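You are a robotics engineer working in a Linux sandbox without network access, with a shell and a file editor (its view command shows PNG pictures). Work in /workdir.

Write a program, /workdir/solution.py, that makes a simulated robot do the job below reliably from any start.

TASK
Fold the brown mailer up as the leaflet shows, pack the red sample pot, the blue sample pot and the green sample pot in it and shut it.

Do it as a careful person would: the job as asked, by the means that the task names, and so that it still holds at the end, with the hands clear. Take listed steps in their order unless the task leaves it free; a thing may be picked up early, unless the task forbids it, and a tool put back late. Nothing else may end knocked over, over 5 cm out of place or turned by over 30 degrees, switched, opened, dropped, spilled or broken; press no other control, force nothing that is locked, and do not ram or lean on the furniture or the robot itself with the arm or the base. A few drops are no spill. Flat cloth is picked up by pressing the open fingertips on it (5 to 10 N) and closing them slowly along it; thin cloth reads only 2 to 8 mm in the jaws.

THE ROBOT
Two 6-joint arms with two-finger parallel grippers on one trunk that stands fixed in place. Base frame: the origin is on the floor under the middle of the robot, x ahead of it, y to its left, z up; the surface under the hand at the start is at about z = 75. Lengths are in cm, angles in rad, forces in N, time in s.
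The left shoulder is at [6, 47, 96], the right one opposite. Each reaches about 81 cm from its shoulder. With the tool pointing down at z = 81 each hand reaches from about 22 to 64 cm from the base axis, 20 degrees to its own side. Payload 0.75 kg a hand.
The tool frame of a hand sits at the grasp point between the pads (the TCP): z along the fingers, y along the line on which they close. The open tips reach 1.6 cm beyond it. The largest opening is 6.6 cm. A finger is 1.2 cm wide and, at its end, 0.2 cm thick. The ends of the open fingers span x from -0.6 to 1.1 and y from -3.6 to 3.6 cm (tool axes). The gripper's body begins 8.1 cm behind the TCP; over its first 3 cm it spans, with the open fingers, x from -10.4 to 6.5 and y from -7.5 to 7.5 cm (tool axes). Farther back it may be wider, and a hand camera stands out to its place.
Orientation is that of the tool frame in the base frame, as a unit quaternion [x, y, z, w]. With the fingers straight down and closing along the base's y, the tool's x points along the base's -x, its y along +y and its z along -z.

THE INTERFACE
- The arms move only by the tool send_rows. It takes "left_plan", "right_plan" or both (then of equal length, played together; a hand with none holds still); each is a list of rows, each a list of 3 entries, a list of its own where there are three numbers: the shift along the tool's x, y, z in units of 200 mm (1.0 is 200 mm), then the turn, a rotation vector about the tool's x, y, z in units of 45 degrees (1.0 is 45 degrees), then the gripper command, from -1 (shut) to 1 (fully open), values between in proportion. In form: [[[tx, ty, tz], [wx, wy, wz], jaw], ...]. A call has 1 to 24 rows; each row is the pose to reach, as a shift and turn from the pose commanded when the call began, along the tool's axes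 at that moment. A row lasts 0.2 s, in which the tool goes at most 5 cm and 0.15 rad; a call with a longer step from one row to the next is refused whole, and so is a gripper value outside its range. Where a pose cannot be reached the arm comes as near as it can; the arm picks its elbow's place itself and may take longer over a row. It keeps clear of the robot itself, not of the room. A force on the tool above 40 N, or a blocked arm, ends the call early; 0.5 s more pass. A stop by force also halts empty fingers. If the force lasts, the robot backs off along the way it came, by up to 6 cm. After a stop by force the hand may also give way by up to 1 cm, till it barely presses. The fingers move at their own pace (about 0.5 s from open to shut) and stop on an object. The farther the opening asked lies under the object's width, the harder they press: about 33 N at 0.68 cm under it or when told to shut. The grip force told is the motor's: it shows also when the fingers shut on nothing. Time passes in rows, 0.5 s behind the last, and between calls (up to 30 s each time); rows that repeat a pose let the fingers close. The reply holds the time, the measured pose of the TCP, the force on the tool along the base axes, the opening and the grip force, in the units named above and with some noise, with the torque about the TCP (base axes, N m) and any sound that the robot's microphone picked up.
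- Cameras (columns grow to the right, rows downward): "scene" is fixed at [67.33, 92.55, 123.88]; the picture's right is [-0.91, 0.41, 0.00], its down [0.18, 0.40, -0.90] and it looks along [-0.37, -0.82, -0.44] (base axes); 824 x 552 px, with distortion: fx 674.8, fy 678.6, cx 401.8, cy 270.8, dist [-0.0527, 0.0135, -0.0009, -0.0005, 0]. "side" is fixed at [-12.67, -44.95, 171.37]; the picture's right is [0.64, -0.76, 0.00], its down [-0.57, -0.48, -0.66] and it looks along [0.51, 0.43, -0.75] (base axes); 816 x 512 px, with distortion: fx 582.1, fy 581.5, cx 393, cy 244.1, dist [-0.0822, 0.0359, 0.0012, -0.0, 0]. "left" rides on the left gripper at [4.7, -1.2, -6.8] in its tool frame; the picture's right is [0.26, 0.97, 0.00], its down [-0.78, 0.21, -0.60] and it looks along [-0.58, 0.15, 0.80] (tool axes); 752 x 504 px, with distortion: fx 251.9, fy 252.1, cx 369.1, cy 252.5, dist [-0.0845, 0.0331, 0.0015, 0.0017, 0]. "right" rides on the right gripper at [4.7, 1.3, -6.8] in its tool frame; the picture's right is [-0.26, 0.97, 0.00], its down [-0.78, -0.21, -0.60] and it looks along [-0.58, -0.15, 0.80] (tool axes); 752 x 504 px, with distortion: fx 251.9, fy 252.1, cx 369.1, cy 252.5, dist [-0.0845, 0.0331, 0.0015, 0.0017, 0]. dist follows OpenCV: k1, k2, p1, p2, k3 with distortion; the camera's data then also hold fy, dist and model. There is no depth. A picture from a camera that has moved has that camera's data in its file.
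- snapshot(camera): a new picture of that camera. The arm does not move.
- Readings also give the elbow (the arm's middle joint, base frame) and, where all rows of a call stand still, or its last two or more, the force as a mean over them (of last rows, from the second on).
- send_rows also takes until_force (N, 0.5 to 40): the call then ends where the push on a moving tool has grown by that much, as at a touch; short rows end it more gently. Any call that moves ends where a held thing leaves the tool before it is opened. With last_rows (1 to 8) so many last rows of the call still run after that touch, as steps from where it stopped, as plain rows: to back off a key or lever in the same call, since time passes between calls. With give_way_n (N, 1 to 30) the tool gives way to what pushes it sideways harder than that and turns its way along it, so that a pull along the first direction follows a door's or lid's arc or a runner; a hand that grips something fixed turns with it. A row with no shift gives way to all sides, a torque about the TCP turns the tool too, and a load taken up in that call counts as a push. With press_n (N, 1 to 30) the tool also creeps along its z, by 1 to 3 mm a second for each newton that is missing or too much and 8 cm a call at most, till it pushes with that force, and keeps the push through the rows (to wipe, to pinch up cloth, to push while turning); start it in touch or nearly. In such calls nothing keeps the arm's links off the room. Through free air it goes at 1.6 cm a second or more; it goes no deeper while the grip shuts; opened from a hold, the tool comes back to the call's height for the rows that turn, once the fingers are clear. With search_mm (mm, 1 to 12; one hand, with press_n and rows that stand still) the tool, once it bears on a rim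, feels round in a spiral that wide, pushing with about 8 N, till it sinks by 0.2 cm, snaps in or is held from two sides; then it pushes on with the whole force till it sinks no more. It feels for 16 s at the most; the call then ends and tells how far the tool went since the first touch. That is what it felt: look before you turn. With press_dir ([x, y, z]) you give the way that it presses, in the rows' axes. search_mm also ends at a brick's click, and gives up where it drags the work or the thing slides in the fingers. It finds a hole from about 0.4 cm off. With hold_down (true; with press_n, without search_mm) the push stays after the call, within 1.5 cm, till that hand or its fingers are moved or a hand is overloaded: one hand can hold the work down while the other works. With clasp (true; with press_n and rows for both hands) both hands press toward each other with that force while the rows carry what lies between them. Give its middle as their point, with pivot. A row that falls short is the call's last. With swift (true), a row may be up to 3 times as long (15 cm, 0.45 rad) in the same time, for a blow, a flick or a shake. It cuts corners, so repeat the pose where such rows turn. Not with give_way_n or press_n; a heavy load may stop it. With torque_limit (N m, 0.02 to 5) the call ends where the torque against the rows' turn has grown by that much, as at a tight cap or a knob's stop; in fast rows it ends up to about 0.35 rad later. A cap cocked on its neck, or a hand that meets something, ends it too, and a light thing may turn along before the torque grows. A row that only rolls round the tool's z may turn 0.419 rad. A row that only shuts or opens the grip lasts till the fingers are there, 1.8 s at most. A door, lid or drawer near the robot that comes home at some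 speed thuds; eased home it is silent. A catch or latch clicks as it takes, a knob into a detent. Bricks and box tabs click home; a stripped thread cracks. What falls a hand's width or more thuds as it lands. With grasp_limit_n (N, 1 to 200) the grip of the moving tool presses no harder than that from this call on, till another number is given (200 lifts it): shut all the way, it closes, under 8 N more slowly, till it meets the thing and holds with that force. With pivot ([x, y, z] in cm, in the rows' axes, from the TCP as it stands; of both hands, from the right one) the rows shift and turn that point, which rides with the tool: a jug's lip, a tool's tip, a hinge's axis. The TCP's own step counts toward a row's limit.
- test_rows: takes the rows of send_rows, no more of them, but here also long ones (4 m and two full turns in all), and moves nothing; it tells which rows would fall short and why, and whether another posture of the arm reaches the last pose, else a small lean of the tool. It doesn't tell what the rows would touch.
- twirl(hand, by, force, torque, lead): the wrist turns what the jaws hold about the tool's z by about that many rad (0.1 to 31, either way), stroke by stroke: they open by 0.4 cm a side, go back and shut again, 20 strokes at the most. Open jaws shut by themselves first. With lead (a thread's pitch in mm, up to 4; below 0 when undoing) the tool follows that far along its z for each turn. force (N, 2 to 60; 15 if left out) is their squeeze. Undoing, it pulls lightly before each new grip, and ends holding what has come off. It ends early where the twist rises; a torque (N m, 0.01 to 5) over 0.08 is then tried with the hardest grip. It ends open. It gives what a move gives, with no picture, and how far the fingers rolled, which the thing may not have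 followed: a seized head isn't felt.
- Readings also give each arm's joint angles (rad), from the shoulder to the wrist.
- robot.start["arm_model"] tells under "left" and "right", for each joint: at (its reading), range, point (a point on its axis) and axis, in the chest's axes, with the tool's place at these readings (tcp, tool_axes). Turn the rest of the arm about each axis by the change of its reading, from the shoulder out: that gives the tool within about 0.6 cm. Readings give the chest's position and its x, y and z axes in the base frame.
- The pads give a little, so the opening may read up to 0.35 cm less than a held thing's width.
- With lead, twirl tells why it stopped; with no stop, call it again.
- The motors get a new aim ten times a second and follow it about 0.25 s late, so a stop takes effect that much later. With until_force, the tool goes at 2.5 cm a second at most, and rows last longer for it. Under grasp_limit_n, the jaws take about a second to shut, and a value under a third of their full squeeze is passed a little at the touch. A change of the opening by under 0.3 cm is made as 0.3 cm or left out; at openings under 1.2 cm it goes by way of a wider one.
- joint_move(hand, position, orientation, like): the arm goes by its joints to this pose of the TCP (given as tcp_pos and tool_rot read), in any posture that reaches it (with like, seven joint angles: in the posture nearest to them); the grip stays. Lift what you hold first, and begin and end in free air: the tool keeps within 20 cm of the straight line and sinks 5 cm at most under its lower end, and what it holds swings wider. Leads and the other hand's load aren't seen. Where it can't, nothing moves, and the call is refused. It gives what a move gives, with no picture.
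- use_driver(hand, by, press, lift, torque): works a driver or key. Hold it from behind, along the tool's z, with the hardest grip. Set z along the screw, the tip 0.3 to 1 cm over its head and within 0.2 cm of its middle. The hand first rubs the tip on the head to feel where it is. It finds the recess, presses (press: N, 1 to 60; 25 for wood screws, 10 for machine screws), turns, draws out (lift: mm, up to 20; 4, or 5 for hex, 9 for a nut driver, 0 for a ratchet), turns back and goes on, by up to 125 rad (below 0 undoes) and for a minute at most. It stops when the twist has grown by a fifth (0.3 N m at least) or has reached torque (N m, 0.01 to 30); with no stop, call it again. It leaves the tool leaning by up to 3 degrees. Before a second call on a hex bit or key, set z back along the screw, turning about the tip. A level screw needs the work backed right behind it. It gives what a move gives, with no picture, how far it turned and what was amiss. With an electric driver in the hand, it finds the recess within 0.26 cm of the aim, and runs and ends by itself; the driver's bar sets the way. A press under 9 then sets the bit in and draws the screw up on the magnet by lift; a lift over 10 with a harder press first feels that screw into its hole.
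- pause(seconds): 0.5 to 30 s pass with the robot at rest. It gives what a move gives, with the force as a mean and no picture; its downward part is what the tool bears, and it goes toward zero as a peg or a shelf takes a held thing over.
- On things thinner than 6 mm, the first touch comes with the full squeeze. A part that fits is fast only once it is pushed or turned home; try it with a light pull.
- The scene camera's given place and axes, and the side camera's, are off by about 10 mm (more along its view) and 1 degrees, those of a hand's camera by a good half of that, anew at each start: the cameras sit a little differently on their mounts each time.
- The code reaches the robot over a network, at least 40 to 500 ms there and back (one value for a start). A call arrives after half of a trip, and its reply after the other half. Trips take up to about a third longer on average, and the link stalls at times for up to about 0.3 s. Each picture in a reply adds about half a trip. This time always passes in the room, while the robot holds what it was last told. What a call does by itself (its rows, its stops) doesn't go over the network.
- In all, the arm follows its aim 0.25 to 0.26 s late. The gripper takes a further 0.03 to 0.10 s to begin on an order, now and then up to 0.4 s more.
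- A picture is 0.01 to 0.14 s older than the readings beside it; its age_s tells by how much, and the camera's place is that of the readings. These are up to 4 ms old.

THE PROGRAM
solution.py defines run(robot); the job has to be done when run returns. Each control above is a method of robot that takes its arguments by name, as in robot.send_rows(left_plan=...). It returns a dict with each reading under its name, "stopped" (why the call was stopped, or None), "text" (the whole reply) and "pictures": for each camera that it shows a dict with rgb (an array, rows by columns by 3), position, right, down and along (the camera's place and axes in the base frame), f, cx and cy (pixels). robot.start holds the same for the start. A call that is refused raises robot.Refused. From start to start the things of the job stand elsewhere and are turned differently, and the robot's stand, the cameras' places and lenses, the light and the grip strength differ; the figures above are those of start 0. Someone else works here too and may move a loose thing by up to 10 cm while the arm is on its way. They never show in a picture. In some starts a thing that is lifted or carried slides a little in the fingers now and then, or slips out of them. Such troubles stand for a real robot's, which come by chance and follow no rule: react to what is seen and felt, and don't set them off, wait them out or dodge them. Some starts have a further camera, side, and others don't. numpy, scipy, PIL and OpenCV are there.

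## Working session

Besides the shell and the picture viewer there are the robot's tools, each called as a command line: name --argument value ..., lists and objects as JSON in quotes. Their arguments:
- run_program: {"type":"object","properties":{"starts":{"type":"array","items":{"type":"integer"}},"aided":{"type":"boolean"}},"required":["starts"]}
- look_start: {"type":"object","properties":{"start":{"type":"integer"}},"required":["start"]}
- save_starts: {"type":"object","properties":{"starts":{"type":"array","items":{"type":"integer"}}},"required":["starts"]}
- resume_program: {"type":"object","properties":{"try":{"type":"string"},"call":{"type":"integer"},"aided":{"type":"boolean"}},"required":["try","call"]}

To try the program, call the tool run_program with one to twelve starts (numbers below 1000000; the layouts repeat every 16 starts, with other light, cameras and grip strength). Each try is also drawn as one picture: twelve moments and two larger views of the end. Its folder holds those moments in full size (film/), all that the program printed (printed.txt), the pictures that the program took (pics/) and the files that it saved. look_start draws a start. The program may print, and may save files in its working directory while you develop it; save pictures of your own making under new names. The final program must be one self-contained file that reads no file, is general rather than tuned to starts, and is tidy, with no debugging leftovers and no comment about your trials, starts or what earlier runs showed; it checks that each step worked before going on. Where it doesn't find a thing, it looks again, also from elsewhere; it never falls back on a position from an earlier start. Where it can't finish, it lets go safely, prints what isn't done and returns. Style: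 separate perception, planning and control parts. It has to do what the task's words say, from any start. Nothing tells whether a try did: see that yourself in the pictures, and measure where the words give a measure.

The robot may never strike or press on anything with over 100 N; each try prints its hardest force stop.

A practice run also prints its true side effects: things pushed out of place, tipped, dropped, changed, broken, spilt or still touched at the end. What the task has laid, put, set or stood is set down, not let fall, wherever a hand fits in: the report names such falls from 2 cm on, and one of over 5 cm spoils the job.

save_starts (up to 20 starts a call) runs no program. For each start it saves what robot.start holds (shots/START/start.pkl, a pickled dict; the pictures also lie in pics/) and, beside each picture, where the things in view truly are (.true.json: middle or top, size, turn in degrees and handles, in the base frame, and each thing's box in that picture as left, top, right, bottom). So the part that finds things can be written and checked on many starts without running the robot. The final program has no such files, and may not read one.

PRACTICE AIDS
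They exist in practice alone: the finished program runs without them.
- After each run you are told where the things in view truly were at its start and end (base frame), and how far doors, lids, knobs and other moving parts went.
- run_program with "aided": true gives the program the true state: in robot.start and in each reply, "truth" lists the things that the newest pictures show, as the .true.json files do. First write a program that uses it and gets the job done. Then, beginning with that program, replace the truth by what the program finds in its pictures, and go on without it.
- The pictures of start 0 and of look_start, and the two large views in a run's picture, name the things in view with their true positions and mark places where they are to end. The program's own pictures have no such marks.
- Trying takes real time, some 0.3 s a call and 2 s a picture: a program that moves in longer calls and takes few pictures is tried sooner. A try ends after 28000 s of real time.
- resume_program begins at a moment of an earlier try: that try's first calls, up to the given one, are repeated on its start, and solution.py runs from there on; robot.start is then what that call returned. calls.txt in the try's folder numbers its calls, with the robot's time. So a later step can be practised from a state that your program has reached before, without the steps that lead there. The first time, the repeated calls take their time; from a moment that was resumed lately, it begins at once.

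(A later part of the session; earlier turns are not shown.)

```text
truly, parts that move: brown mailer left back ear turns from 90 (shut) to 0 (open) degrees: 0 at the start, -31.5 to 105.6 on the way, 5.7 at the end; brown mailer right inner wall turns from 90 (shut) to 0 (open) degrees: 0 at the start, -0.2 to 4.5 on the way, 0.4 at the end; brown mailer left outer wall turns from 90 (shut) to 0 (open) degrees: -0 at the start, -0 to 3 on the way, 2.4 at the end; brown mailer left wall top turns from 90 (shut) to 0 (open) degrees: 0 at the start, 0 to 5.4 on the way, 5.4 at the end; brown mailer left lid wing turns from 90 (shut) to 0 (open) degrees: 0 at the start, -0.4 to 0.2 on the way, -0.4 at the end; brown mailer back wall turns from 90 (shut) to 0 (open) degrees: -0 at the start, -0.1 to 150 on the way, 79.1 at the end; brown mailer right wall top turns from 90 (shut) to 0 (open) degrees: 0 at the start, -0.8 to 2.7 on the way, -0.1 at the end; brown mailer left inner wall turns from 90 (shut) to 0 (open) degrees: 0 at the start, 0 to 0.1 on the way, 0.1 at the end

start 51: the program ran to its end; ended at 483 s after 223 calls; force stops 0; side effects: mailer front is still touched; mailer right back ear is still touched; picture: runs/073_start51/film.png
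truly, at the start (base frame, cm): brown mailer middle [41.7, 22.1, 75.1], turned -90.0 degrees; red sample pot middle [27.2, -13.0, 77.2], turned -84.0 degrees; brown mailer inside top [42.1, 22.1, 75.3], turned -90.0 degrees; blue sample pot middle [34.6, -12.2, 77.2], turned -84.0 degrees; green sample pot middle [42.1, -11.4, 77.2], turned -84.0 degrees; sample board middle [34.6, -12.2, 75.2], turned -84.0 degrees; brown mailer front wall middle [32.7, 22.1, 75.1], turned to 0.0 degrees (shut 90.0, open 0.0); brown mailer right front ear middle [32.8, 10.4, 75.1], turned to -0.0 degrees (shut 90.0, open 0.0); brown mailer right outer wall middle [41.7, 9.6, 75.1], turned to -0.0 degrees (shut 90.0, open 0.0); brown mailer right wall top middle [41.7, 6.1, 75.1], turned to 0.0 degrees (shut 90.0, open 0.0); brown mailer back wall middle [50.7, 22.1, 75.1], turned to -0.0 degrees (shut 90.0, open 0.0); brown mailer left front ear middle [32.7, 33.7, 75.1], turned to -0.0 degrees (shut 90.0, open 0.0); brown mailer right back ear middle [50.6, 10.5, 75.1], turned to 0.0 degrees (shut 90.0, open 0.0); brown mailer left outer wall middle [41.6, 34.6, 75.1], turned to -0.0 degrees (shut 90.0, open 0.0); brown mailer right inner wall middle [41.7, 2.7, 75.1], turned to 0.0 degrees (shut 90.0, open 0.0); brown mailer left wall top middle [41.6, 38.1, 75.1], turned to 0.0 degrees (shut 90.0, open 0.0)
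truly, at the end (base frame, cm): brown mailer middle [36.8, 14.4, 78.0], turned -91.0 degrees; red sample pot middle [27.2, -13.0, 77.2], turned -84.0 degrees; brown mailer inside top [37.2, 14.4, 78.1], turned -91.0 degrees; blue sample pot middle [34.6, -12.2, 77.2], turned -84.0 degrees; green sample pot middle [42.1, -11.4, 77.2], turned -84.0 degrees; brown mailer front wall middle [30.9, 15.1, 81.4], turned to 86.2 degrees (shut 90.0, open 0.0); brown mailer right back ear middle [43.1, 3.3, 82.4], turned to -8.0 degrees (shut 90.0, open 0.0); brown mailer right lid wing middle [43.5, 5.8, 91.2], turned to 0.0 degrees (shut 90.0, open 0.0); brown mailer left front ear middle [31.4, 26.5, 79.4], turned to 5.8 degrees (shut 90.0, open 0.0); brown mailer right outer wall middle [36.5, 2.1, 80.0], turned to -0.3 degrees (shut 90.0, open 0.0); brown mailer right wall top middle [36.5, -1.4, 80.5], turned to 0.0 degrees (shut 90.0, open 0.0); brown mailer right inner wall middle [36.4, -4.7, 81.1], turned to 0.4 degrees (shut 90.0, open 0.0); brown mailer back wall middle [42.9, 14.7, 80.7], turned to 89.0 degrees (shut 90.0, open 0.0); brown mailer left outer wall middle [37.0, 26.8, 76.0], turned to 2.5 degrees (shut 90.0, open 0.0); brown mailer right front ear middle [29.9, 3.8, 83.2], turned to -17.4 degrees (shut 90.0, open 0.0); brown mailer lid middle [43.7, 16.2, 89.4], turned to -0.5 degrees (shut 90.0, open 0.0)
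truly, parts that move: brown mailer front wall turns from 90 (shut) to 0 (open) degrees: 0 at the start, 0 to 149.7 on the way, 86.2 at the end; brown mailer right front ear turns from 90 (shut) to 0 (open) degrees: -0 at the start, -34.1 to 0.6 on the way, -17.4 at the end; brown mailer right outer wall turns from 90 (shut) to 0 (open) degrees: -0 at the start, -7.9 to 0.5 on the way, -0.3 at the end; brown mailer right wall top turns from 90 (shut) to 0 (open) degrees: 0 at the start, -1 to 2.5 on the way, 0 at the end; brown mailer back wall turns from 90 (shut) to 0 (open) degrees: -0 at the start, -0.1 to 91.3 on the way, 89 at the end; brown mailer left front ear turns from 90 (shut) to 0 (open) degrees: -0 at the start, -30.3 to 102 on the way, 5.8 at the end; brown mailer right back ear turns from 90 (shut) to 0 (open) degrees: 0 at the start, -37 to 0 on the way, -8 at the end; brown mailer left outer wall turns from 90 (shut) to 0 (open) degrees: -0 at the start, -0 to 2.9 on the way, 2.5 at the end

start 53: the program ran to its end; ended at 327 s after 186 calls; force stops 0; side effects: none; picture: runs/073_start53/film.png
truly, at the start (base frame, cm): brown mailer middle [30.9, 19.9, 75.1], turned -92.0 degrees; red sample pot middle [28.1, -14.1, 77.2], turned -91.0 degrees; brown mailer inside top [31.3, 19.9, 75.3], turned -92.0 degrees; blue sample pot middle [35.6, -14.1, 77.2], turned -91.0 degrees; green sample pot middle [43.1, -14.2, 77.2], turned -91.0 degrees; brown mailer right inner wall middle [30.2, 0.5, 75.1], turned to 0.0 degrees (shut 90.0, open 0.0); sample board middle [35.6, -14.1, 75.2], turned -91.0 degrees; brown mailer right wall top middle [30.3, 3.9, 75.1], turned to 0.0 degrees (shut 90.0, open 0.0); brown mailer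 right front ear middle [21.5, 8.6, 75.1], turned to -0.0 degrees (shut 90.0, open 0.0); brown mailer right outer wall middle [30.4, 7.4, 75.1], turned to -0.0 degrees (shut 90.0, open 0.0); brown mailer front wall middle [21.9, 20.2, 75.1], turned to -0.0 degrees (shut 90.0, open 0.0); brown mailer right back ear middle [39.4, 8.0, 75.1], turned to 0.0 degrees (shut 90.0, open 0.0); brown mailer back wall middle [39.9, 19.6, 75.1], turned to -0.0 degrees (shut 90.0, open 0.0); brown mailer left front ear middle [22.4, 31.8, 75.1], turned to -0.0 degrees (shut 90.0, open 0.0); brown mailer left outer wall middle [31.3, 32.4, 75.1], turned to -0.0 degrees (shut 90.0, open 0.0); brown mailer right lid wing middle [48.5, 8.7, 75.1], turned to 0.0 degrees (shut 90.0, open 0.0)
truly, at the end (base frame, cm): brown mailer middle [30.9, 19.9, 75.1], turned -92.0 degrees; red sample pot middle [28.1, -14.1, 77.2], turned -91.0 degrees; brown mailer inside top [31.3, 19.9, 75.3], turned -92.0 degrees; blue sample pot middle [35.6, -14.1, 77.2], turned -91.0 degrees; green sample pot middle [43.1, -14.2, 77.2], turned -91.0 degrees; brown mailer left inner wall middle [31.6, 39.3, 75.1], turned to 0.0 degrees (shut 90.0, open 0.0); brown mailer left wall top middle [31.5, 35.9, 75.1], turned to 0.0 degrees (shut 90.0, open 0.0); brown mailer left outer wall middle [31.3, 32.4, 75.1], turned to -0.0 degrees (shut 90.0, open 0.0); sample board middle [35.6, -14.1, 75.2], turned -91.0 degrees; brown mailer left front ear middle [22.4, 31.8, 75.1], turned to -0.0 degrees (shut 90.0, open 0.0); brown mailer left back ear middle [40.2, 31.2, 75.1], turned to 0.0 degrees (shut 90.0, open 0.0); spray bottle trigger middle [48.0, -45.8, 97.5], turned to -0.0 degrees (shut 0.0, open 20.0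); brown mailer right inner wall middle [30.2, 0.5, 75.1], turned to 0.0 degrees (shut 90.0, open 0.0); old toothbrush middle [48.0, -31.0, 75.8], turned -86.0 degrees; brown mailer front wall middle [21.9, 20.2, 75.1], turned to -0.0 degrees (shut 90.0, open 0.0); brown mailer right wall top middle [30.3, 3.9, 75.1], turned to 0.0 degrees (shut 90.0, open 0.0)
truly, parts that move: brown mailer right inner wall turns from 90 (shut) to 0 (open) degrees: 0 at the start, 0 to 0 on the way, 0 at the end; brown mailer right wall top turns from 90 (shut) to 0 (open) degrees: 0 at the start, 0 to 0 on the way, 0 at the end; brown mailer right front ear turns from 90 (shut) to 0 (open) degrees: -0 at the start, -0 to -0 on the way, -0 at the end; brown mailer right outer wall turns from 90 (shut) to 0 (open) degrees: -0 at the start, -0 to -0 on the way, -0 at the end; brown mailer front wall turns from 90 (shut) to 0 (open) degrees: -0 at the start, -0 to -0 on the way, -0 at the end; brown mailer right back ear turns from 90 (shut) to 0 (open) degrees: 0 at the start, 0 to 0 on the way, 0 at the end; brown mailer back wall turns from 90 (shut) to 0 (open) degrees: -0 at the start, -0 to -0 on the way, -0 at the end; brown mailer left front ear turns from 90 (shut) to 0 (open) degrees: -0 at the start, -0 to -0 on the way, -0 at the end

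start 54: the program ran to its end; ended at 682 s after 409 calls; force stops 0; side effects: mailer front is still touched; mailer right back ear is still touched; picture: runs/073_start54/film.png
truly, at the start (base frame, cm): brown mailer middle [42.1, 24.4, 75.1], turned -87.0 degrees; red sample pot middle [30.0, -5.5, 77.2], turned -96.0 degrees; brown mailer inside top [42.5, 24.5, 75.3], turned -87.0 degrees; blue sample pot middle [37.4, -6.3, 77.2], turned -96.0 degrees; green sample pot middle [44.9, -7.1, 77.2], turned -96.0 degrees; brown mailer left back ear middle [50.3, 36.5, 75.1], turned to 0.0 degrees (shut 90.0, open 0.0); brown mailer left outer wall middle [41.4, 36.9, 75.1], turned to -0.0 degrees (shut 90.0, open 0.0); sample board middle [37.4, -6.3, 75.2], turned -96.0 degrees; brown mailer back wall middle [51.1, 24.9, 75.1], turned to -0.0 degrees (shut 90.0, open 0.0); brown mailer left wall top middle [41.2, 40.4, 75.1], turned to 0.0 degrees (shut 90.0, open 0.0); brown mailer left inner wall middle [41.0, 43.8, 75.1], turned to 0.0 degrees (shut 90.0, open 0.0); brown mailer left lid wing middle [59.5, 35.9, 75.1], turned to 0.0 degrees (shut 90.0, open 0.0); brown mailer left front ear middle [32.5, 35.6, 75.1], turned to -0.0 degrees (shut 90.0, open 0.0); brown mailer lid middle [60.0, 25.4, 75.1], turned to -0.0 degrees (shut 90.0, open 0.0); brown mailer right inner wall middle [43.1, 5.0, 75.1], turned to 0.0 degrees (shut 90.0, open 0.0); blue cold water paddle middle [75.0, 29.8, 95.0], turned to -0.0 degrees (shut 0.0, open 20.0)
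truly, at the end (base frame, cm): brown mailer middle [34.8, 16.1, 77.9], turned -90.0 degrees; red sample pot middle [30.0, -5.5, 77.2], turned -96.0 degrees; brown mailer inside top [35.2, 16.1, 78.0], turned -90.0 degrees; blue sample pot middle [37.4, -6.3, 77.2], turned -96.0 degrees; green sample pot middle [44.9, -7.2, 77.2], turned -96.0 degrees; brown mailer front wall middle [28.9, 16.7, 81.2], turned to 87.8 degrees (shut 90.0, open 0.0); brown mailer right back ear middle [41.4, 5.1, 82.6], turned to -4.7 degrees (shut 90.0, open 0.0); brown mailer right lid wing middle [42.8, 7.7, 91.3], turned to 0.0 degrees (shut 90.0, open 0.0); brown mailer left front ear middle [29.3, 28.1, 79.1], turned to 5.7 degrees (shut 90.0, open 0.0); brown mailer right outer wall middle [34.7, 3.8, 80.0], turned to -1.9 degrees (shut 90.0, open 0.0); brown mailer right wall top middle [34.7, 0.3, 80.5], turned to -0.4 degrees (shut 90.0, open 0.0); brown mailer right inner wall middle [34.7, -3.1, 81.0], turned to -0.2 degrees (shut 90.0, open 0.0); brown mailer left outer wall middle [34.9, 28.4, 75.9], turned to 2.6 degrees (shut 90.0, open 0.0); brown mailer back wall middle [41.3, 16.5, 80.7], turned to 82.6 degrees (shut 90.0, open 0.0); sample board middle [37.4, -6.3, 75.2], turned -96.0 degrees; brown mailer right front ear middle [28.2, 5.3, 83.2], turned to -15.3 degrees (shut 90.0, open 0.0)
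truly, parts that move: brown mailer left back ear turns from 90 (shut) to 0 (open) degrees: 0 at the start, -29.3 to 102.7 on the way, 5.6 at the end; brown mailer left outer wall turns from 90 (shut) to 0 (open) degrees: -0 at the start, -0 to 2.9 on the way, 2.6 at the end; brown mailer back wall turns from 90 (shut) to 0 (open) degrees: -0 at the start, -0.1 to 90.2 on the way, 82.6 at the end; brown mailer left wall top turns from 90 (shut) to 0 (open) degrees: 0 at the start, 0 to 5.3 on the way, 5.2 at the end; brown mailer left inner wall turns from 90 (shut) to 0 (open) degrees: 0 at the start, 0 to 4.6 on the way, 4.5 at the end; brown mailer left lid wing turns from 90 (shut) to 0 (open) degrees: 0 at the start, 0 to 0.6 on the way, 0.6 at the end; brown mailer left front ear turns from 90 (shut) to 0 (open) degrees: -0 at the start, -28.4 to 103.2 on the way, 5.7 at the end; brown mailer lid turns from 90 (shut) to 0 (open) degrees: -0 at the start, -0 to 1.1 on the way, 0.1 at the end

start 55: the program ran to its end; ended at 596 s after 331 calls; force stops 0; side effects: mailer front is still touched; mailer right back ear is still touched; picture: runs/073_start55/film.png
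truly, at the start (base frame, cm): brown mailer middle [40.5, 14.2, 75.1], turned -54.0 degrees; red sample pot middle [38.6, -16.9, 77.2], turned 146.0 degrees; brown mailer inside top [40.8, 14.5, 75.3], turned -54.0 degrees; blue sample pot middle [34.4, -23.1, 77.2], turned 146.0 degrees; green sample pot middle [30.2, -29.3, 77.2], turned 146.0 degrees; sample board middle [34.4, -23.1, 75.2], turned 146.0 degrees; brown mailer front wall middle [33.2, 8.9, 75.1], turned to 0.0 degrees (shut 90.0, open 0.0); old toothbrush middle [48.0, -36.0, 75.8], turned -86.0 degrees; brown mailer right front ear middle [40.1, -0.4, 75.1], turned to -0.0 degrees (shut 90.0, open 0.0); brown mailer left front ear middle [26.4, 18.4, 75.1], turned to -0.0 degrees (shut 90.0, open 0.0); brown mailer right outer wall middle [47.8, 4.1, 75.1], turned to -0.0 degrees (shut 90.0, open 0.0); brown mailer left outer wall middle [33.1, 24.3, 75.1], turned to -0.0 degrees (shut 90.0, open 0.0); brown mailer back wall middle [47.8, 19.6, 75.1], turned to -0.0 degrees (shut 90.0, open 0.0); brown mailer right wall top middle [49.9, 1.3, 75.1], turned to 0.0 degrees (shut 90.0, open 0.0); brown mailer left wall top middle [31.0, 27.1, 75.1], turned to 0.0 degrees (shut 90.0, open 0.0); brown mailer right inner wall middle [51.9, -1.5, 75.1], turned to 0.0 degrees (shut 90.0, open 0.0)
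truly, at the end (base frame, cm): brown mailer middle [34.5, 16.4, 78.5], turned -90.0 degrees; red sample pot middle [38.6, -16.9, 77.2], turned 146.0 degrees; brown mailer inside top [34.9, 16.4, 78.6], turned -90.0 degrees; blue sample pot middle [34.4, -23.1, 77.2], turned 146.0 degrees; green sample pot middle [30.2, -29.3, 77.2], turned 146.0 degrees; brown mailer front wall middle [28.6, 17.1, 81.7], turned to 88.6 degrees (shut 90.0, open 0.0); brown mailer right back ear middle [41.1, 5.6, 83.6], turned to -7.3 degrees (shut 90.0, open 0.0); brown mailer right outer wall middle [34.4, 4.2, 81.1], turned to 0.1 degrees (shut 90.0, open 0.0); brown mailer left front ear middle [28.9, 28.5, 79.1], turned to 5.5 degrees (shut 90.0, open 0.0); brown mailer right wall top middle [34.4, 0.8, 81.9], turned to -0.3 degrees (shut 90.0, open 0.0); brown mailer right lid wing middle [42.4, 8.6, 92.2], turned to 0.0 degrees (shut 90.0, open 0.0); brown mailer right inner wall middle [34.4, -2.6, 82.6], turned to 0.3 degrees (shut 90.0, open 0.0); brown mailer back wall middle [40.9, 17.0, 81.3], turned to 82.1 degrees (shut 90.0, open 0.0); brown mailer left outer wall middle [34.6, 28.6, 75.9], turned to 2.6 degrees (shut 90.0, open 0.0); brown mailer right front ear middle [27.8, 5.9, 84.0], turned to -17.3 degrees (shut 90.0, open 0.0); brown mailer left back ear middle [40.7, 28.3, 78.8], turned to 5.6 degrees (shut 90.0, open 0.0)
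truly, parts that move: brown mailer front wall turns from 90 (shut) to 0 (open) degrees: 0 at the start, 0 to 149.7 on the way, 88.6 at the end; brown mailer right front ear turns from 90 (shut) to 0 (open) degrees: -0 at the start, -33.9 to 1.1 on the way, -17.3 at the end; brown mailer left front ear turns from 90 (shut) to 0 (open) degrees: -0 at the start, -28.9 to 100.1 on the way, 5.5 at the end; brown mailer right outer wall turns from 90 (shut) to 0 (open) degrees: -0 at the start, -9.5 to 0.4 on the way, 0.1 at the end; brown mailer left outer wall turns from 90 (shut) to 0 (open) degrees: -0 at the start, -0 to 2.9 on the way, 2.6 at the end; brown mailer back wall turns from 90 (shut) to 0 (open) degrees: -0 at the start, -0.1 to 150.6 on the way, 82.1 at the end; brown mailer right wall top turns from 90 (shut) to 0 (open) degrees: 0 at the start, -0.8 to 2.6 on the way, -0.3 at the end; brown mailer left wall top turns from 90 (shut) to 0 (open) degrees: 0 at the start, -0.3 to 5.5 on the way, 5.5 at the end

start 56: the program ran to its end; ended at 612 s after 288 calls; force stops 0; side effects: mailer front is still touched; mailer right back ear is still touched; picture: runs/073_start56/film.png
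truly, at the start (base frame, cm): brown mailer middle [41.7, 24.4, 75.1], turned -51.0 degrees; red sample pot middle [28.3, 0.1, 77.2], turned -95.0 degrees; brown mailer inside top [42.0, 24.7, 75.3], turned -51.0 degrees; blue sample pot middle [35.7, -0.6, 77.2], turned -95.0 degrees; green sample pot middle [43.2, -1.3, 77.2], turned -95.0 degrees; sample board middle [35.7, -0.6, 75.2], turned -95.0 degrees; brown mailer right front ear middle [42.1, 9.8, 75.1], turned to -0.0 degrees (shut 90.0, open 0.0); brown mailer left outer wall middle [33.8, 34.1, 75.1], turned to -0.0 degrees (shut 90.0, open 0.0); brown mailer left wall top middle [31.6, 36.8, 75.1], turned to 0.0 degrees (shut 90.0, open 0.0); brown mailer left front ear middle [27.4, 27.8, 75.1], turned to -0.0 degrees (shut 90.0, open 0.0); brown mailer left back ear middle [41.2, 39.1, 75.1], turned to 0.0 degrees (shut 90.0, open 0.0); brown mailer front wall middle [34.7, 18.7, 75.1], turned to 0.0 degrees (shut 90.0, open 0.0); brown mailer left inner wall middle [29.4, 39.5, 75.1], turned to 0.0 degrees (shut 90.0, open 0.0); brown mailer back wall middle [48.7, 30.1, 75.1], turned to -0.0 degrees (shut 90.0, open 0.0); brown mailer right wall top middle [51.8, 12.0, 75.1], turned to 0.0 degrees (shut 90.0, open 0.0); brown mailer right outer wall middle [49.6, 14.7, 75.1], turned to -0.0 degrees (shut 90.0, open 0.0)
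truly, at the end (base frame, cm): brown mailer middle [33.1, 18.1, 78.3], turned -91.0 degrees; red sample pot middle [28.3, 0.1, 77.2], turned -95.0 degrees; brown mailer inside top [33.5, 18.1, 78.5], turned -91.0 degrees; blue sample pot middle [35.7, -0.6, 77.2], turned -95.0 degrees; green sample pot middle [43.2, -1.3, 77.2], turned -95.0 degrees; brown mailer front wall middle [27.2, 18.9, 81.4], turned to 89.7 degrees (shut 90.0, open 0.0); brown mailer right back ear middle [39.3, 7.2, 83.7], turned to -4.8 degrees (shut 90.0, open 0.0); brown mailer right outer wall middle [32.8, 5.9, 81.0], turned to 0.0 degrees (shut 90.0, open 0.0); brown mailer right wall top middle [32.7, 2.5, 81.8], turned to -0.2 degrees (shut 90.0, open 0.0); brown mailer right lid wing middle [40.0, 10.2, 92.3], turned to 0.0 degrees (shut 90.0, open 0.0); brown mailer left front ear middle [27.7, 30.2, 78.8], turned to 5.5 degrees (shut 90.0, open 0.0); brown mailer right inner wall middle [32.6, -0.9, 82.5], turned to 0.2 degrees (shut 90.0, open 0.0); sample board middle [35.7, -0.6, 75.2], turned -95.0 degrees; brown mailer back wall middle [39.3, 18.6, 81.4], turned to 84.3 degrees (shut 90.0, open 0.0); brown mailer right front ear middle [26.2, 7.7, 83.8], turned to -17.1 degrees (shut 90.0, open 0.0); brown mailer left outer wall middle [33.3, 30.3, 75.8], turned to 2.5 degrees (shut 90.0, open 0.0)
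truly, parts that move: brown mailer right front ear turns from 90 (shut) to 0 (open) degrees: -0 at the start, -33.6 to 0.9 on the way, -17.1 at the end; brown mailer left outer wall turns from 90 (shut) to 0 (open) degrees: -0 at the start, -0.1 to 2.8 on the way, 2.5 at the end; brown mailer left wall top turns from 90 (shut) to 0 (open) degrees: 0 at the start, 0 to 5.6 on the way, 5.5 at the end; brown mailer left front ear turns from 90 (shut) to 0 (open) degrees: -0 at the start, -29.1 to 101 on the way, 5.5 at the end; brown mailer left back ear turns from 90 (shut) to 0 (open) degrees: 0 at the start, -31 to 105.8 on the way, 5.8 at the end; brown mailer front wall turns from 90 (shut) to 0 (open) degrees: 0 at the start, 0 to 89.7 on the way, 89.7 at the end; brown mailer left inner wall turns from 90 (shut) to 0 (open) degrees: 0 at the start, -0.3 to 0.1 on the way, 0.1 at the end; brown mailer back wall turns from 90 (shut) to 0 (open) degrees: -0 at the start, -0.2 to 90.9 on the way, 84.3 at the end

start 58: the program ran to its end; ended at 153 s after 103 calls; force stops 3, the hardest at 48 N; side effects: none; picture: runs/073_start58/film.png
truly, at the start (base frame, cm): brown mailer middle [26.6, 32.2, 75.1], turned -101.0 degrees; red sample pot middle [33.6, -3.0, 77.2], turned 175.0 degrees; brown mailer inside top [27.0, 32.1, 75.3], turned -101.0 degrees; blue sample pot middle [33.0, -10.4, 77.2], turned 175.0 degrees; green sample pot middle [32.4, -17.9, 77.2], turned 175.0 degrees; sample board middle [33.0, -10.4, 75.2], turned 175.0 degrees; brown mailer back wall middle [35.5, 30.4, 75.1], turned to -0.0 degrees (shut 90.0, open 0.0); brown mailer left back ear middle [37.6, 41.8, 75.1], turned to 0.0 degrees (shut 90.0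, open 0.0); brown mailer lid middle [44.2, 28.7, 75.1], turned to -0.0 degrees (shut 90.0, open 0.0); brown mailer left outer wall middle [29.0, 44.5, 75.1], turned to -0.0 degrees (shut 90.0, open 0.0); brown mailer right back ear middle [33.0, 19.1, 75.1], turned to 0.0 degrees (shut 90.0, open 0.0); brown mailer left lid wing middle [46.3, 39.0, 75.1], turned to 0.0 degrees (shut 90.0, open 0.0); brown mailer right outer wall middle [24.1, 19.9, 75.1], turned to -0.0 degrees (shut 90.0, open 0.0); brown mailer front wall middle [17.7, 33.9, 75.1], turned to 0.0 degrees (shut 90.0, open 0.0); brown mailer right inner wall middle [22.8, 13.1, 75.1], turned to 0.0 degrees (shut 90.0, open 0.0); brown mailer left wall top middle [29.7, 47.9, 75.1], turned to 0.0 degrees (shut 90.0, open 0.0)
truly, at the end (base frame, cm): brown mailer middle [28.4, 32.4, 75.2], turned -100.0 degrees; red sample pot middle [33.6, -3.0, 77.2], turned 175.0 degrees; brown mailer inside top [28.8, 32.3, 75.3], turned -100.0 degrees; blue sample pot middle [33.0, -10.4, 77.2], turned 175.0 degrees; green sample pot middle [32.4, -17.9, 77.2], turned 175.0 degrees; brown mailer left outer wall middle [30.7, 44.7, 75.2], turned to 0.0 degrees (shut 90.0, open 0.0); brown mailer left wall top middle [31.3, 48.1, 75.2], turned to -0.1 degrees (shut 90.0, open 0.0); brown mailer left front ear middle [21.8, 45.4, 75.2], turned to 0.0 degrees (shut 90.0, open 0.0); spray bottle trigger middle [43.1, -40.7, 97.5], turned to -0.0 degrees (shut 0.0, open 20.0); brown mailer left inner wall middle [31.9, 51.5, 75.1], turned to 0.1 degrees (shut 90.0, open 0.0); brown mailer left back ear middle [39.3, 42.2, 75.2], turned to 0.0 degrees (shut 90.0, open 0.0); brown mailer front wall middle [19.6, 34.0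, 75.2], turned to 0.0 degrees (shut 90.0, open 0.0); sample board middle [33.0, -10.4, 75.2], turned 175.0 degrees; brown mailer back wall middle [37.4, 30.8, 75.1], turned to -0.0 degrees (shut 90.0, open 0.0); old toothbrush middle [43.0, -26.0, 75.8], turned -86.0 degrees; brown mailer left lid wing middle [48.1, 39.5, 75.2], turned to 0.0 degrees (shut 90.0, open 0.0)
truly, parts that move: brown mailer back wall turns from 90 (shut) to 0 (open) degrees: -0 at the start, -0 to -0 on the way, -0 at the end; brown mailer left back ear turns from 90 (shut) to 0 (open) degrees: 0 at the start, 0 to 0 on the way, 0 at the end; brown mailer lid turns from 90 (shut) to 0 (open) degrees: -0 at the start, -0 to -0 on the way, 0 at the end; brown mailer left outer wall turns from 90 (shut) to 0 (open) degrees: -0 at the start, -0 to -0 on the way, 0 at the end; brown mailer right back ear turns from 90 (shut) to 0 (open) degrees: 0 at the start, 0 to 0 on the way, 0 at the end; brown mailer left lid wing turns from 90 (shut) to 0 (open) degrees: 0 at the start, 0 to 0 on the way, 0 at the end; brown mailer right outer wall turns from 90 (shut) to 0 (open) degrees: -0 at the start, -0 to -0 on the way, -0 at the end; brown mailer front wall turns from 90 (shut) to 0 (open) degrees: 0 at the start, 0 to 0 on the way, 0 at the end

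start 59: the program ran to its end; ended at 602 s after 334 calls; force stops 0; side effects: mailer front is still touched; mailer right back ear is still touched; picture: runs/073_start59/film.png
truly, at the start (base frame, cm): brown mailer middle [36.1, 9.7, 75.1], turned -80.0 degrees; red sample pot middle [37.0, -18.8, 77.2], turned -85.0 degrees; brown mailer inside top [36.5, 9.7, 75.3], turned -80.0 degrees; blue sample pot middle [44.4, -18.1, 77.2], turned -85.0 degrees; green sample pot middle [51.9, -17.4, 77.2], turned -85.0 degrees; brown mailer front wall middle [27.2, 8.1, 75.1], turned to 0.0 degrees (shut 90.0, open 0.0); brown mailer left outer wall middle [34.0, 22.0, 75.1], turned to -0.0 degrees (shut 90.0, open 0.0); brown mailer back wall middle [45.1, 11.2, 75.1], turned to -0.0 degrees (shut 90.0, open 0.0); brown mailer right inner wall middle [39.4, -9.5, 75.1], turned to 0.0 degrees (shut 90.0, open 0.0); brown mailer left front ear middle [25.4, 19.6, 75.1], turned to -0.0 degrees (shut 90.0, open 0.0); brown mailer right wall top middle [38.9, -6.1, 75.1], turned to 0.0 degrees (shut 90.0, open 0.0); brown mailer left wall top middle [33.4, 25.4, 75.1], turned to 0.0 degrees (shut 90.0, open 0.0); brown mailer right front ear middle [29.3, -3.3, 75.1], turned to -0.0 degrees (shut 90.0, open 0.0); brown mailer left back ear middle [42.9, 22.6, 75.1], turned to 0.0 degrees (shut 90.0, open 0.0); sample board middle [44.4, -18.1, 75.2], turned -85.0 degrees; brown mailer right outer wall middle [38.3, -2.6, 75.1], turned to -0.0 degrees (shut 90.0, open 0.0)
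truly, at the end (base frame, cm): brown mailer middle [35.7, 15.2, 78.3], turned -91.0 degrees; red sample pot middle [37.0, -18.8, 77.2], turned -85.0 degrees; brown mailer inside top [36.1, 15.3, 78.4], turned -91.0 degrees; blue sample pot middle [44.4, -18.1, 77.2], turned -85.0 degrees; green sample pot middle [51.9, -17.4, 77.2], turned -85.0 degrees; brown mailer front wall middle [29.8, 16.0, 81.4], turned to 87.5 degrees (shut 90.0, open 0.0); brown mailer right back ear middle [42.2, 4.4, 83.5], turned to -6.2 degrees (shut 90.0, open 0.0); brown mailer left front ear middle [30.2, 27.4, 78.9], turned to 5.7 degrees (shut 90.0, open 0.0); brown mailer right lid wing middle [43.7, 7.3, 92.0], turned to 0.0 degrees (shut 90.0, open 0.0); brown mailer right outer wall middle [35.5, 3.0, 80.9], turned to 0.2 degrees (shut 90.0, open 0.0); brown mailer right wall top middle [35.4, -0.4, 81.7], turned to -0.3 degrees (shut 90.0, open 0.0); brown mailer right inner wall middle [35.4, -3.7, 82.4], turned to 0.2 degrees (shut 90.0, open 0.0); brown mailer left outer wall middle [35.9, 27.5, 75.8], turned to 2.6 degrees (shut 90.0, open 0.0); brown mailer back wall middle [42.2, 15.8, 81.2], turned to 80.6 degrees (shut 90.0, open 0.0); brown mailer right front ear middle [28.8, 4.8, 83.7], turned to -15.5 degrees (shut 90.0, open 0.0); brown mailer left back ear middle [42.1, 27.1, 78.7], turned to 5.7 degrees (shut 90.0, open 0.0)
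truly, parts that move: brown mailer front wall turns from 90 (shut) to 0 (open) degrees: 0 at the start, 0 to 149 on the way, 87.5 at the end; brown mailer left outer wall turns from 90 (shut) to 0 (open) degrees: -0 at the start, -0 to 3.1 on the way, 2.6 at the end; brown mailer back wall turns from 90 (shut) to 0 (open) degrees: -0 at the start, -0.1 to 149.3 on the way, 80.6 at the end; brown mailer right inner wall turns from 90 (shut) to 0 (open) degrees: 0 at the start, 0 to 4.1 on the way, 0.2 at the end; brown mailer left front ear turns from 90 (shut) to 0 (open) degrees: -0 at the start, -29.9 to 104.4 on the way, 5.7 at the end; brown mailer right wall top turns from 90 (shut) to 0 (open) degrees: 0 at the start, -0.8 to 2.4 on the way, -0.3 at the end; brown mailer left wall top turns from 90 (shut) to 0 (open) degrees: 0 at the start, -0.2 to 5.3 on the way, 4.9 at the end; brown mailer right front ear turns from 90 (shut) to 0 (open) degrees: -0 at the start, -31.1 to 1.3 on the way, -15.5 at the end

start 61: the program ran to its end; ended at 348 s after 202 calls; force stops 0; side effects: none; picture: runs/073_start61/film.png
truly, at the start (base frame, cm): brown mailer middle [28.3, 8.8, 75.1], turned -58.0 degrees; red sample pot middle [28.0, -35.4, 77.2], turned 16.0 degrees; brown mailer inside top [28.6, 9.0, 75.3], turned -58.0 degrees; blue sample pot middle [25.9, -28.2, 77.2], turned 16.0 degrees; green sample pot middle [23.8, -21.0, 77.2], turned 16.0 degrees; spray bottle trigger middle [43.0, -55.8, 97.5], turned to -0.0 degrees (shut 0.0, open 20.0); old toothbrush middle [43.0, -41.0, 75.8], turned -86.0 degrees; sample board middle [25.9, -28.2, 75.2], turned 16.0 degrees; spray bottle middle [46.5, -57.0, 88.5], turned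 -20.0 degrees; brown mailer right outer wall middle [35.0, -1.8, 75.1], turned to -0.0 degrees (shut 90.0, open 0.0); brown mailer right front ear middle [27.0, -5.8, 75.1], turned to -0.0 degrees (shut 90.0, open 0.0); brown mailer front wall middle [20.7, 4.0, 75.1], turned to 0.0 degrees (shut 90.0, open 0.0); brown mailer right wall top middle [36.8, -4.7, 75.1], turned to 0.0 degrees (shut 90.0, open 0.0); brown mailer right back ear middle [42.0, 3.8, 75.1], turned to 0.0 degrees (shut 90.0, open 0.0); brown mailer back wall middle [35.9, 13.7, 75.1], turned to -0.0 degrees (shut 90.0, open 0.0); brown mailer right inner wall middle [38.7, -7.6, 75.1], turned to 0.0 degrees (shut 90.0, open 0.0)
truly, at the end (base frame, cm): brown mailer middle [32.8, 12.6, 75.2], turned -93.0 degrees; red sample pot middle [28.0, -35.4, 77.2], turned 16.0 degrees; brown mailer inside top [33.2, 12.6, 75.3], turned -93.0 degrees; blue sample pot middle [25.9, -28.2, 77.2], turned 16.0 degrees; green sample pot middle [23.8, -21.0, 77.2], turned 16.0 degrees; sample board middle [25.9, -28.2, 75.2], turned 16.0 degrees; brown mailer left inner wall middle [33.9, 32.0, 75.2], turned to 0.0 degrees (shut 90.0, open 0.0); brown mailer right inner wall middle [31.7, -6.8, 75.2], turned to 0.3 degrees (shut 90.0, open 0.0); brown mailer left wall top middle [33.7, 28.5, 75.2], turned to -0.0 degrees (shut 90.0, open 0.0); brown mailer right wall top middle [31.9, -3.4, 75.2], turned to -0.3 degrees (shut 90.0, open 0.0); brown mailer left front ear middle [24.6, 24.7, 75.2], turned to 0.0 degrees (shut 90.0, open 0.0); brown mailer left outer wall middle [33.5, 25.1, 75.2], turned to 0.0 degrees (shut 90.0, open 0.0); brown mailer right outer wall middle [32.1, 0.1, 75.2], turned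 to 0.0 degrees (shut 90.0, open 0.0); brown mailer right front ear middle [23.2, 1.5, 75.2], turned to 0.0 degrees (shut 90.0, open 0.0); brown mailer left back ear middle [42.3, 22.4, 77.4], turned to 57.7 degrees (shut 90.0, open 0.0); old toothbrush middle [43.0, -41.0, 75.8], turned -86.0 degrees
truly, parts that move: spray bottle trigger turns from 0 (shut) to 20 (open) degrees: -0 at the start, -0 to -0 on the way, -0 at the end; brown mailer right outer wall turns from 90 (shut) to 0 (open) degrees: -0 at the start, -0 to -0 on the way, 0 at the end; brown mailer right front ear turns from 90 (shut) to 0 (open) degrees: -0 at the start, -0 to -0 on the way, 0 at the end; brown mailer front wall turns from 90 (shut) to 0 (open) degrees: 0 at the start, 0 to 0.1 on the way, 0.1 at the end; brown mailer right wall top turns from 90 (shut) to 0 (open) degrees: 0 at the start, -0.5 to 0 on the way, -0.3 at the end; brown mailer right back ear turns from 90 (shut) to 0 (open) degrees: 0 at the start, 0 to 0.3 on the way, 0.2 at the end; brown mailer back wall turns from 90 (shut) to 0 (open) degrees: -0 at the start, -0 to -0 on the way, -0 at the end; brown mailer right inner wall turns from 90 (shut) to 0 (open) degrees: 0 at the start, 0 to 0.5 on the way, 0.3 at the end

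start 62: the program ran to its end; ended at 456 s after 236 calls; force stops 0; side effects: mailer front is still touched; mailer right back ear is still touched; picture: runs/073_start62/film.png
truly, at the start (base frame, cm): brown mailer middle [30.0, 16.7, 75.1], turned -85.0 degrees; red sample pot middle [39.6, -12.5, 77.2], turned -95.0 degrees; brown mailer inside top [30.4, 16.7, 75.3], turned -85.0 degrees; blue sample pot middle [47.1, -13.1, 77.2], turned -95.0 degrees; green sample pot middle [54.6, -13.7, 77.2], turned -95.0 degrees; brown mailer right inner wall middle [31.7, -2.7, 75.1], turned to 0.0 degrees (shut 90.0, open 0.0); brown mailer right wall top middle [31.4, 0.7, 75.1], turned to 0.0 degrees (shut 90.0, open 0.0); sample board middle [47.1, -13.1, 75.2], turned -95.0 degrees; brown mailer right outer wall middle [31.1, 4.2, 75.1], turned to -0.0 degrees (shut 90.0, open 0.0); brown mailer right back ear middle [39.9, 5.9, 75.1], turned to 0.0 degrees (shut 90.0, open 0.0); brown mailer back wall middle [39.0, 17.4, 75.1], turned to -0.0 degrees (shut 90.0, open 0.0); brown mailer right front ear middle [22.1, 4.3, 75.1], turned to -0.0 degrees (shut 90.0, open 0.0); brown mailer front wall middle [21.0, 15.9, 75.1], turned to -0.0 degrees (shut 90.0, open 0.0); brown mailer left outer wall middle [28.9, 29.1, 75.1], turned to -0.0 degrees (shut 90.0, open 0.0); brown mailer left back ear middle [37.9, 29.0, 75.1], turned to 0.0 degrees (shut 90.0, open 0.0); brown mailer left front ear middle [20.1, 27.4, 75.1], turned to -0.0 degrees (shut 90.0, open 0.0)
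truly, at the end (base frame, cm): brown mailer middle [34.7, 15.9, 78.2], turned -90.0 degrees; red sample pot middle [39.6, -12.5, 77.2], turned -95.0 degrees; brown mailer inside top [35.1, 15.9, 78.4], turned -90.0 degrees; blue sample pot middle [47.1, -13.1, 77.2], turned -95.0 degrees; green sample pot middle [54.6, -13.7, 77.2], turned -95.0 degrees; brown mailer front wall middle [28.8, 16.5, 81.4], turned to 89.9 degrees (shut 90.0, open 0.0); brown mailer right back ear middle [41.4, 5.1, 83.4], turned to -6.8 degrees (shut 90.0, open 0.0); brown mailer right outer wall middle [34.7, 3.7, 80.8], turned to 0.0 degrees (shut 90.0, open 0.0); brown mailer left front ear middle [29.0, 27.9, 78.8], turned to 5.4 degrees (shut 90.0, open 0.0); brown mailer right wall top middle [34.7, 0.2, 81.6], turned to -0.3 degrees (shut 90.0, open 0.0); brown mailer right lid wing middle [42.7, 8.0, 92.0], turned to 0.0 degrees (shut 90.0, open 0.0); brown mailer right inner wall middle [34.7, -3.1, 82.3], turned to 0.3 degrees (shut 90.0, open 0.0); brown mailer back wall middle [41.1, 16.5, 81.2], turned to 80.9 degrees (shut 90.0, open 0.0); brown mailer left outer wall middle [34.7, 28.1, 75.8], turned to 2.5 degrees (shut 90.0, open 0.0); brown mailer right front ear middle [28.1, 5.3, 83.6], turned to -17.0 degrees (shut 90.0, open 0.0); brown mailer left back ear middle [40.8, 27.9, 78.7], turned to 5.6 degrees (shut 90.0, open 0.0)
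truly, parts that move: brown mailer right inner wall turns from 90 (shut) to 0 (open) degrees: 0 at the start, -0.1 to 4 on the way, 0.3 at the end; brown mailer right wall top turns from 90 (shut) to 0 (open) degrees: 0 at the start, -0.9 to 2.3 on the way, -0.3 at the end; brown mailer right outer wall turns from 90 (shut) to 0 (open) degrees: -0 at the start, -8.6 to 0.9 on the way, 0 at the end; brown mailer right back ear turns from 90 (shut) to 0 (open) degrees: 0 at the start, -35.8 to 0 on the way, -6.8 at the end; brown mailer back wall turns from 90 (shut) to 0 (open) degrees: -0 at the start, -0.2 to 149.8 on the way, 80.9 at the end; brown mailer right front ear turns from 90 (shut) to 0 (open) degrees: -0 at the start, -33.5 to 1.3 on the way, -17 at the end; brown mailer front wall turns from 90 (shut) to 0 (open) degrees: -0 at the start, -0 to 149.6 on the way, 89.9 at the end; brown mailer left outer wall turns from 90 (shut) to 0 (open) degrees: -0 at the start, -0 to 2.9 on the way, 2.5 at the end
```

```bash
cd /workdir; grep -h "FAILED" runs/073_*/log.txt | cut -c1-250 | sort | uniq -c; cat tmp/l4.txt; for s in 53 58 61 54; do echo "### $s"; grep -v "settle\|grip F\|^   TRUE" runs/073_start$s/log.txt | sed -e 's/m=.*| TRUE/T/' | cut -c1-200 | head -24; done
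```

```text
      1 FAILED <function steps.<locals>.stage.<locals>.f at 0x7f09c095a520> KeyError('right_joint angles') ['attempt:1790', 'fold_ear:2180', 'push_ear:2170', 'pinch_flap:2155', 'insist:1660', 'follow:188', 'g:43', 'trace:162', 'tip:1561', 'joints:1558', 'rea
      1 FAILED <function steps.<locals>.stage.<locals>.f at 0x7f0f6de9a520> KeyError('right_joint angles') ['attempt:1790', 'fold_ear:2180', 'push_ear:2170', 'pinch_flap:2155', 'insist:1660', 'follow:188', 'g:43', 'trace:162', 'tip:1561', 'joints:1558', 'rea
      1 FAILED <function steps.<locals>.stage.<locals>.f at 0x7f196d32e3e0> Trouble('gave up') []
      1 FAILED <function steps.<locals>.stage.<locals>.f at 0x7f206a59a520> KeyError('right_joint angles') ['attempt:1790', 'fold_ear:2180', 'push_ear:2170', 'pinch_flap:2155', 'insist:1660', 'follow:188', 'g:43', 'trace:162', 'tip:1561', 'joints:1558', 'rea
      1 FAILED <function steps.<locals>.stage.<locals>.f at 0x7f69537ee520> KeyError('right_joint angles') ['attempt:1790', 'fold_ear:2180', 'push_ear:2170', 'pinch_flap:2155', 'insist:1660', 'follow:188', 'g:43', 'trace:162', 'tip:1561', 'joints:1558', 'rea
      1 FAILED <function steps.<locals>.stage.<locals>.f at 0x7f6db1f0a520> KeyError('right_joint angles') ['attempt:1790', 'fold_ear:2180', 'push_ear:2170', 'pinch_flap:2155', 'insist:1660', 'follow:188', 'g:43', 'trace:162', 'tip:1561', 'joints:1558', 'rea
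      1 FAILED <function steps.<locals>.stage.<locals>.f at 0x7fa50170a520> KeyError('right_joint angles') ['attempt:1790', 'fold_ear:2180', 'push_ear:2170', 'pinch_flap:2155', 'insist:1660', 'follow:188', 'g:43', 'trace:162', 'tip:1561', 'joints:1558', 'rea
      1 FAILED <function steps.<locals>.stage.<locals>.f at 0x7fae847ae520> KeyError('right_joint angles') ['attempt:1790', 'fold_ear:2180', 'push_ear:2170', 'pinch_flap:2155', 'insist:1660', 'follow:188', 'g:43', 'trace:162', 'tip:1561', 'joints:1558', 'rea
      1 FAILED <function steps.<locals>.stage.<locals>.f at 0x7fb41824a3e0> Trouble('gave up') []
      1 FAILED <function steps.<locals>.stage.<locals>.f at 0x7fcb8a6cee80> KeyError('right_joint angles') ['attempt:1790', 'fold_ear:2180', 'push_ear:2170', 'pinch_flap:2155', 'insist:1660', 'follow:188', 'g:43', 'trace:162', 'tip:1561', 'joints:1558', 'rea
      1 FAILED <function steps.<locals>.stage.<locals>.f at 0x7fd86a30a520> KeyError('right_joint angles') ['attempt:1790', 'fold_ear:2180', 'push_ear:2170', 'pinch_flap:2155', 'insist:1660', 'follow:188', 'g:43', 'trace:162', 'tip:1561', 'joints:1558', 'rea
      1 FAILED <function steps.<locals>.stage.<locals>.f at 0x7fdc6b9b22a0> Trouble('gave up') []
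50
(np.float64(-0.3), 31, np.int64(18), -7, np.float64(0.6), np.float64(-0.3), np.float64(4.2), np.float64(1.1))
(np.float64(-2.8), 27, np.int64(22), -14, np.float64(0.7), np.float64(-1.3), np.float64(3.9), np.float64(-2.8))
(np.float64(-2.8), 27, np.int64(20), -14, np.float64(0.7), np.float64(-1.2), np.float64(4.0), np.float64(-2.8))
62
(np.float64(0.3), 31, np.int64(18), -7, np.float64(0.6), np.float64(0.3), np.float64(4.2), np.float64(1.1))
(np.float64(0.2), 31, np.int64(20), -7, np.float64(1.9), np.float64(0.2), np.float64(4.1), np.float64(1.1))
(np.float64(-0.5), 33, np.int64(20), 0, np.float64(1.1), np.float64(-0.5), np.float64(4.0), np.float64(3.5))
(np.float64(-1.2), 31, np.int64(22), -7, np.float64(3.2), np.float64(-1.2), np.float64(4.1), np.float64(1.1))
(np.float64(-2.8), 27, np.int64(24), -14, np.float64(0.7), np.float64(-1.2), np.float64(3.9), np.float64(-2.8))
(np.float64(-2.8), 27, np.int64(22), -14, np.float64(0.7), np.float64(-1.2), np.float64(3.9), np.float64(-2.8))
(np.float64(-2.8), 27, np.int64(20), -14, np.float64(0.7), np.float64(-1.2), np.float64(4.0), np.float64(-2.8))
### 53
== tmax done: call 1 t=1 cpu=0
== fixing done: call 2 t=3 cpu=0
== watching done: call 3 t=4 cpu=0
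  [4] fit#1 T [30.9, 19.9, 75.1] -2.0 tilt0 
  poor shot 0.00 0
  poor shot 0.00 0
  poor shot 0.00 0
  poor shot 0.00 0
  poor shot 0.00 0
  poor shot 0.00 0
  poor shot 0.00 0
  poor shot 0.00 0
  poor shot 0.00 0
  poor shot 0.00 0
  poor shot 0.00 0
  poor shot 0.00 0
  poor shot 0.00 0
  poor shot 0.00 0
  poor shot 0.00 0
  poor shot 0.00 0
  poor shot 0.00 0
  poor shot 0.00 0
  poor shot 0.00 0
  poor shot 0.00 0
### 58
== tmax done: call 1 t=1 cpu=0
== fixing done: call 2 t=2 cpu=0
== watching done: call 3 t=4 cpu=0
  [4] fit#1 T [26.6, 32.2, 75.1] -11.0 tilt0 
  offsets [-0.5  0.2 -0.2  1.1  2.  -2.8] [ 1.1  0.4  0.1 -2.2 -0.8 -0.9] [ 25.92  32.25 -10.63] misfit 0.7 | TRUE [26.6, 32.2, 75.1] -11.0 tilt0 
== step0 done: call 53 t=80 cpu=4
== step1 done: call 58 t=87 cpu=1
  place [33.  32.5 -7. ]
  PRESS time_s: 96.7 | left_tcp_pos: [31.14, 47.96, 76.93] | left_tool_rot: [-0.035, 0.999, 0.003, 0.02] | left_contact_force: [0.8, -2.6, 10.3] | left_moment: [0.38, 0.31, 0.09] | left_grip_width: 6.
  [63] send_rows stopped in row 8 (left hand): the force on the tool passed its limit at 40 N (the readings are from after the stop); the commanded pose is now the measured one []
Trouble: a move was stopped: stopped in row 8 (left hand): the force on the tool passed its limit at 40 N (the readings are from after the stop); the commanded pose is now the measured one.
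  !! [63] t=97 raise_wall>slide>drag>rub>play
  [71] look#3 T [27.6, 32.3, 75.2] -11.0 tilt0 
  place [33.  32.5 -7. ]
  PRESS time_s: 122.7 | left_tcp_pos: [31.69, 48.05, 76.94] | left_tool_rot: [-0.032, 0.999, 0.001, 0.019] | left_contact_force: [0.4, -0.3, 10.9] | left_moment: [0.53, 0.22, 0.05] | left_grip_width: 
  [81] send_rows stopped in row 7 (left hand): the force on the tool passed its limit at 40 N (the readings are from after the stop); the commanded pose is now the measured one []
Trouble: a move was stopped: stopped in row 7 (left hand): the force on the tool passed its limit at 40 N (the readings are from after the stop); the commanded pose is now the measured one.
  !! [81] t=123 raise_wall>slide>drag>rub>play
  [89] look#5 T [28.4, 32.4, 75.2] -10.0 tilt0 
  place [33.  32.5 -7. ]
  [97] send_rows stopped in row 2 (left hand): the force on the tool passed its limit at 48 N (the readings are from after the stop); the commanded pose is now the measured one []
Trouble: a move was stopped: stopped in row 2 (left hand): the force on the tool passed its limit at 48 N (the readings are from after the stop); the commanded pose is now the measured one.
  !! [97] t=146 raise_wall>slide>drag>touch_down>shift>follow>g>follow>play
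FAILED <function steps.<locals>.stage.<locals>.f at 0x7fb41824a3e0> Trouble('gave up') []
### 61
== tmax done: call 1 t=1 cpu=0
== fixing done: call 2 t=3 cpu=0
== watching done: call 3 t=4 cpu=0
  [4] fit#1 T [28.3, 8.8, 75.1] 32.0 tilt0 
  offsets [-1.1  0.4 -0.2  1.7  2.4 -5.1] [-0.3  0.1 -0.2  1.8  1.   3. ] [27.8   8.94 32.7 ] misfit 1.2 | TRUE [28.3, 8.8, 75.1] 32.0 tilt0 
== step0 done: call 58 t=95 cpu=4
== step1 done: call 66 t=106 cpu=2
  place [33. 13. -7.]
  PRESS time_s: 124.3 | left_tcp_pos: [38.96, 11.72, 76.87] | left_tool_rot: [0.398, 0.917, -0.001, 0.031] | left_contact_force: [-7.1, 6.7, 7.6] | left_moment: [-0.16, 0.09, 0.05] | left_grip_width: 
  PRESS time_s: 127.3 | left_tcp_pos: [40.65, 11.07, 76.86] | left_tool_rot: [0.472, 0.881, 0.002, 0.029] | left_contact_force: [-7.8, 6.6, 8.6] | left_moment: [-0.2, 0.18, -0.02] | left_grip_width: 6
  [80] look#2 T [32.7, 8.3, 75.1] 23.0 tilt0 
  [94] look#3 T [35.7, 11.9, 75.2] 1.0 tilt0 
  [107] look#4 T [35.5, 12.2, 75.2] -1.0 tilt0 
  [120] look#5 T [34.5, 12.9, 75.2] -5.0 tilt0 
  [133] look#6 T [33.9, 12.9, 75.2] -7.0 tilt0 
  [140] look#7 T [33.6, 13.0, 75.2] -5.0 tilt0 
  [155] look#8 T [33.7, 12.8, 75.2] -6.0 tilt0 lbe=58
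Trouble: the left arm has no room for its path.
  !! [155] t=269 raise_wall>swing_wall>reach>begin
  [164] look#10 T [33.7, 12.9, 75.2] -6.0 tilt0 lbe=58
  place [33.36 12.86 -4.98]
  [175] look#11 T [33.1, 12.7, 75.2] -4.0 tilt0 lbe=58
Trouble: the left arm has no room for its path.
  !! [175] t=301 raise_wall>swing_wall>reach>begin
### 54
== tmax done: call 1 t=1 cpu=0
== fixing done: call 2 t=2 cpu=0
== watching done: call 3 t=4 cpu=0
  [4] fit#1 T [42.1, 24.4, 75.1] 3.0 tilt0 
  offsets [-1.  -0.2  0.4  2.3 -0.5  1. ] [-0.6 -0.4  0.7  1.5  0.1  0.4] [42.08 24.43  3.12] misfit 1.2 | TRUE [42.1, 24.4, 75.1] 3.0 tilt0 
== step0 done: call 51 t=76 cpu=4
== step1 done: call 56 t=82 cpu=1
  place [39.  23.5  0. ]
  PRESS time_s: 95.3 | left_tcp_pos: [40.48, 6.85, 76.88] | left_tool_rot: [0.435, 0.9, 0.01, 0.024] | left_contact_force: [10.1, -5.4, 8.2] | left_moment: [-0.04, 0.32, 0.02] | left_grip_width: 6.52 
  PRESS time_s: 96.5 | left_tcp_pos: [39.09, 6.94, 76.86] | left_tool_rot: [0.437, 0.899, 0.008, 0.026] | left_contact_force: [8.2, -6.8, 8.6] | left_moment: [-0.06, 0.31, 0.02] | left_grip_width: 6.5
  [70] look#2 T [40.0, 22.8, 75.2] -1.0 tilt0 
  [83] look#3 T [39.8, 22.8, 75.2] -1.0 tilt0 
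  [95] look#4 T [39.9, 22.7, 75.2] -1.0 tilt0 
  [108] look#5 T [40.0, 22.7, 75.2] -2.0 tilt0 
  [121] look#6 T [40.0, 22.8, 75.2] -2.0 tilt0 
  [134] look#7 T [40.0, 22.9, 75.2] -2.0 tilt0 
  [147] look#8 T [40.2, 22.7, 75.2] -2.0 tilt0 
  [160] look#9 T [40.4, 22.5, 75.2] -3.0 tilt0 
  [172] look#10 T [40.5, 22.6, 75.2] -3.0 tilt0 
Trouble: the mailer does not slide to its place.
  !! [172] t=234 raise_wall>slide
  [177] look#12 T [40.5, 22.6, 75.2] -3.0 tilt0 
  place [39.  23.5  0. ]
  [194] look#13 T [40.0, 22.9, 75.2] -1.0 tilt0 
```

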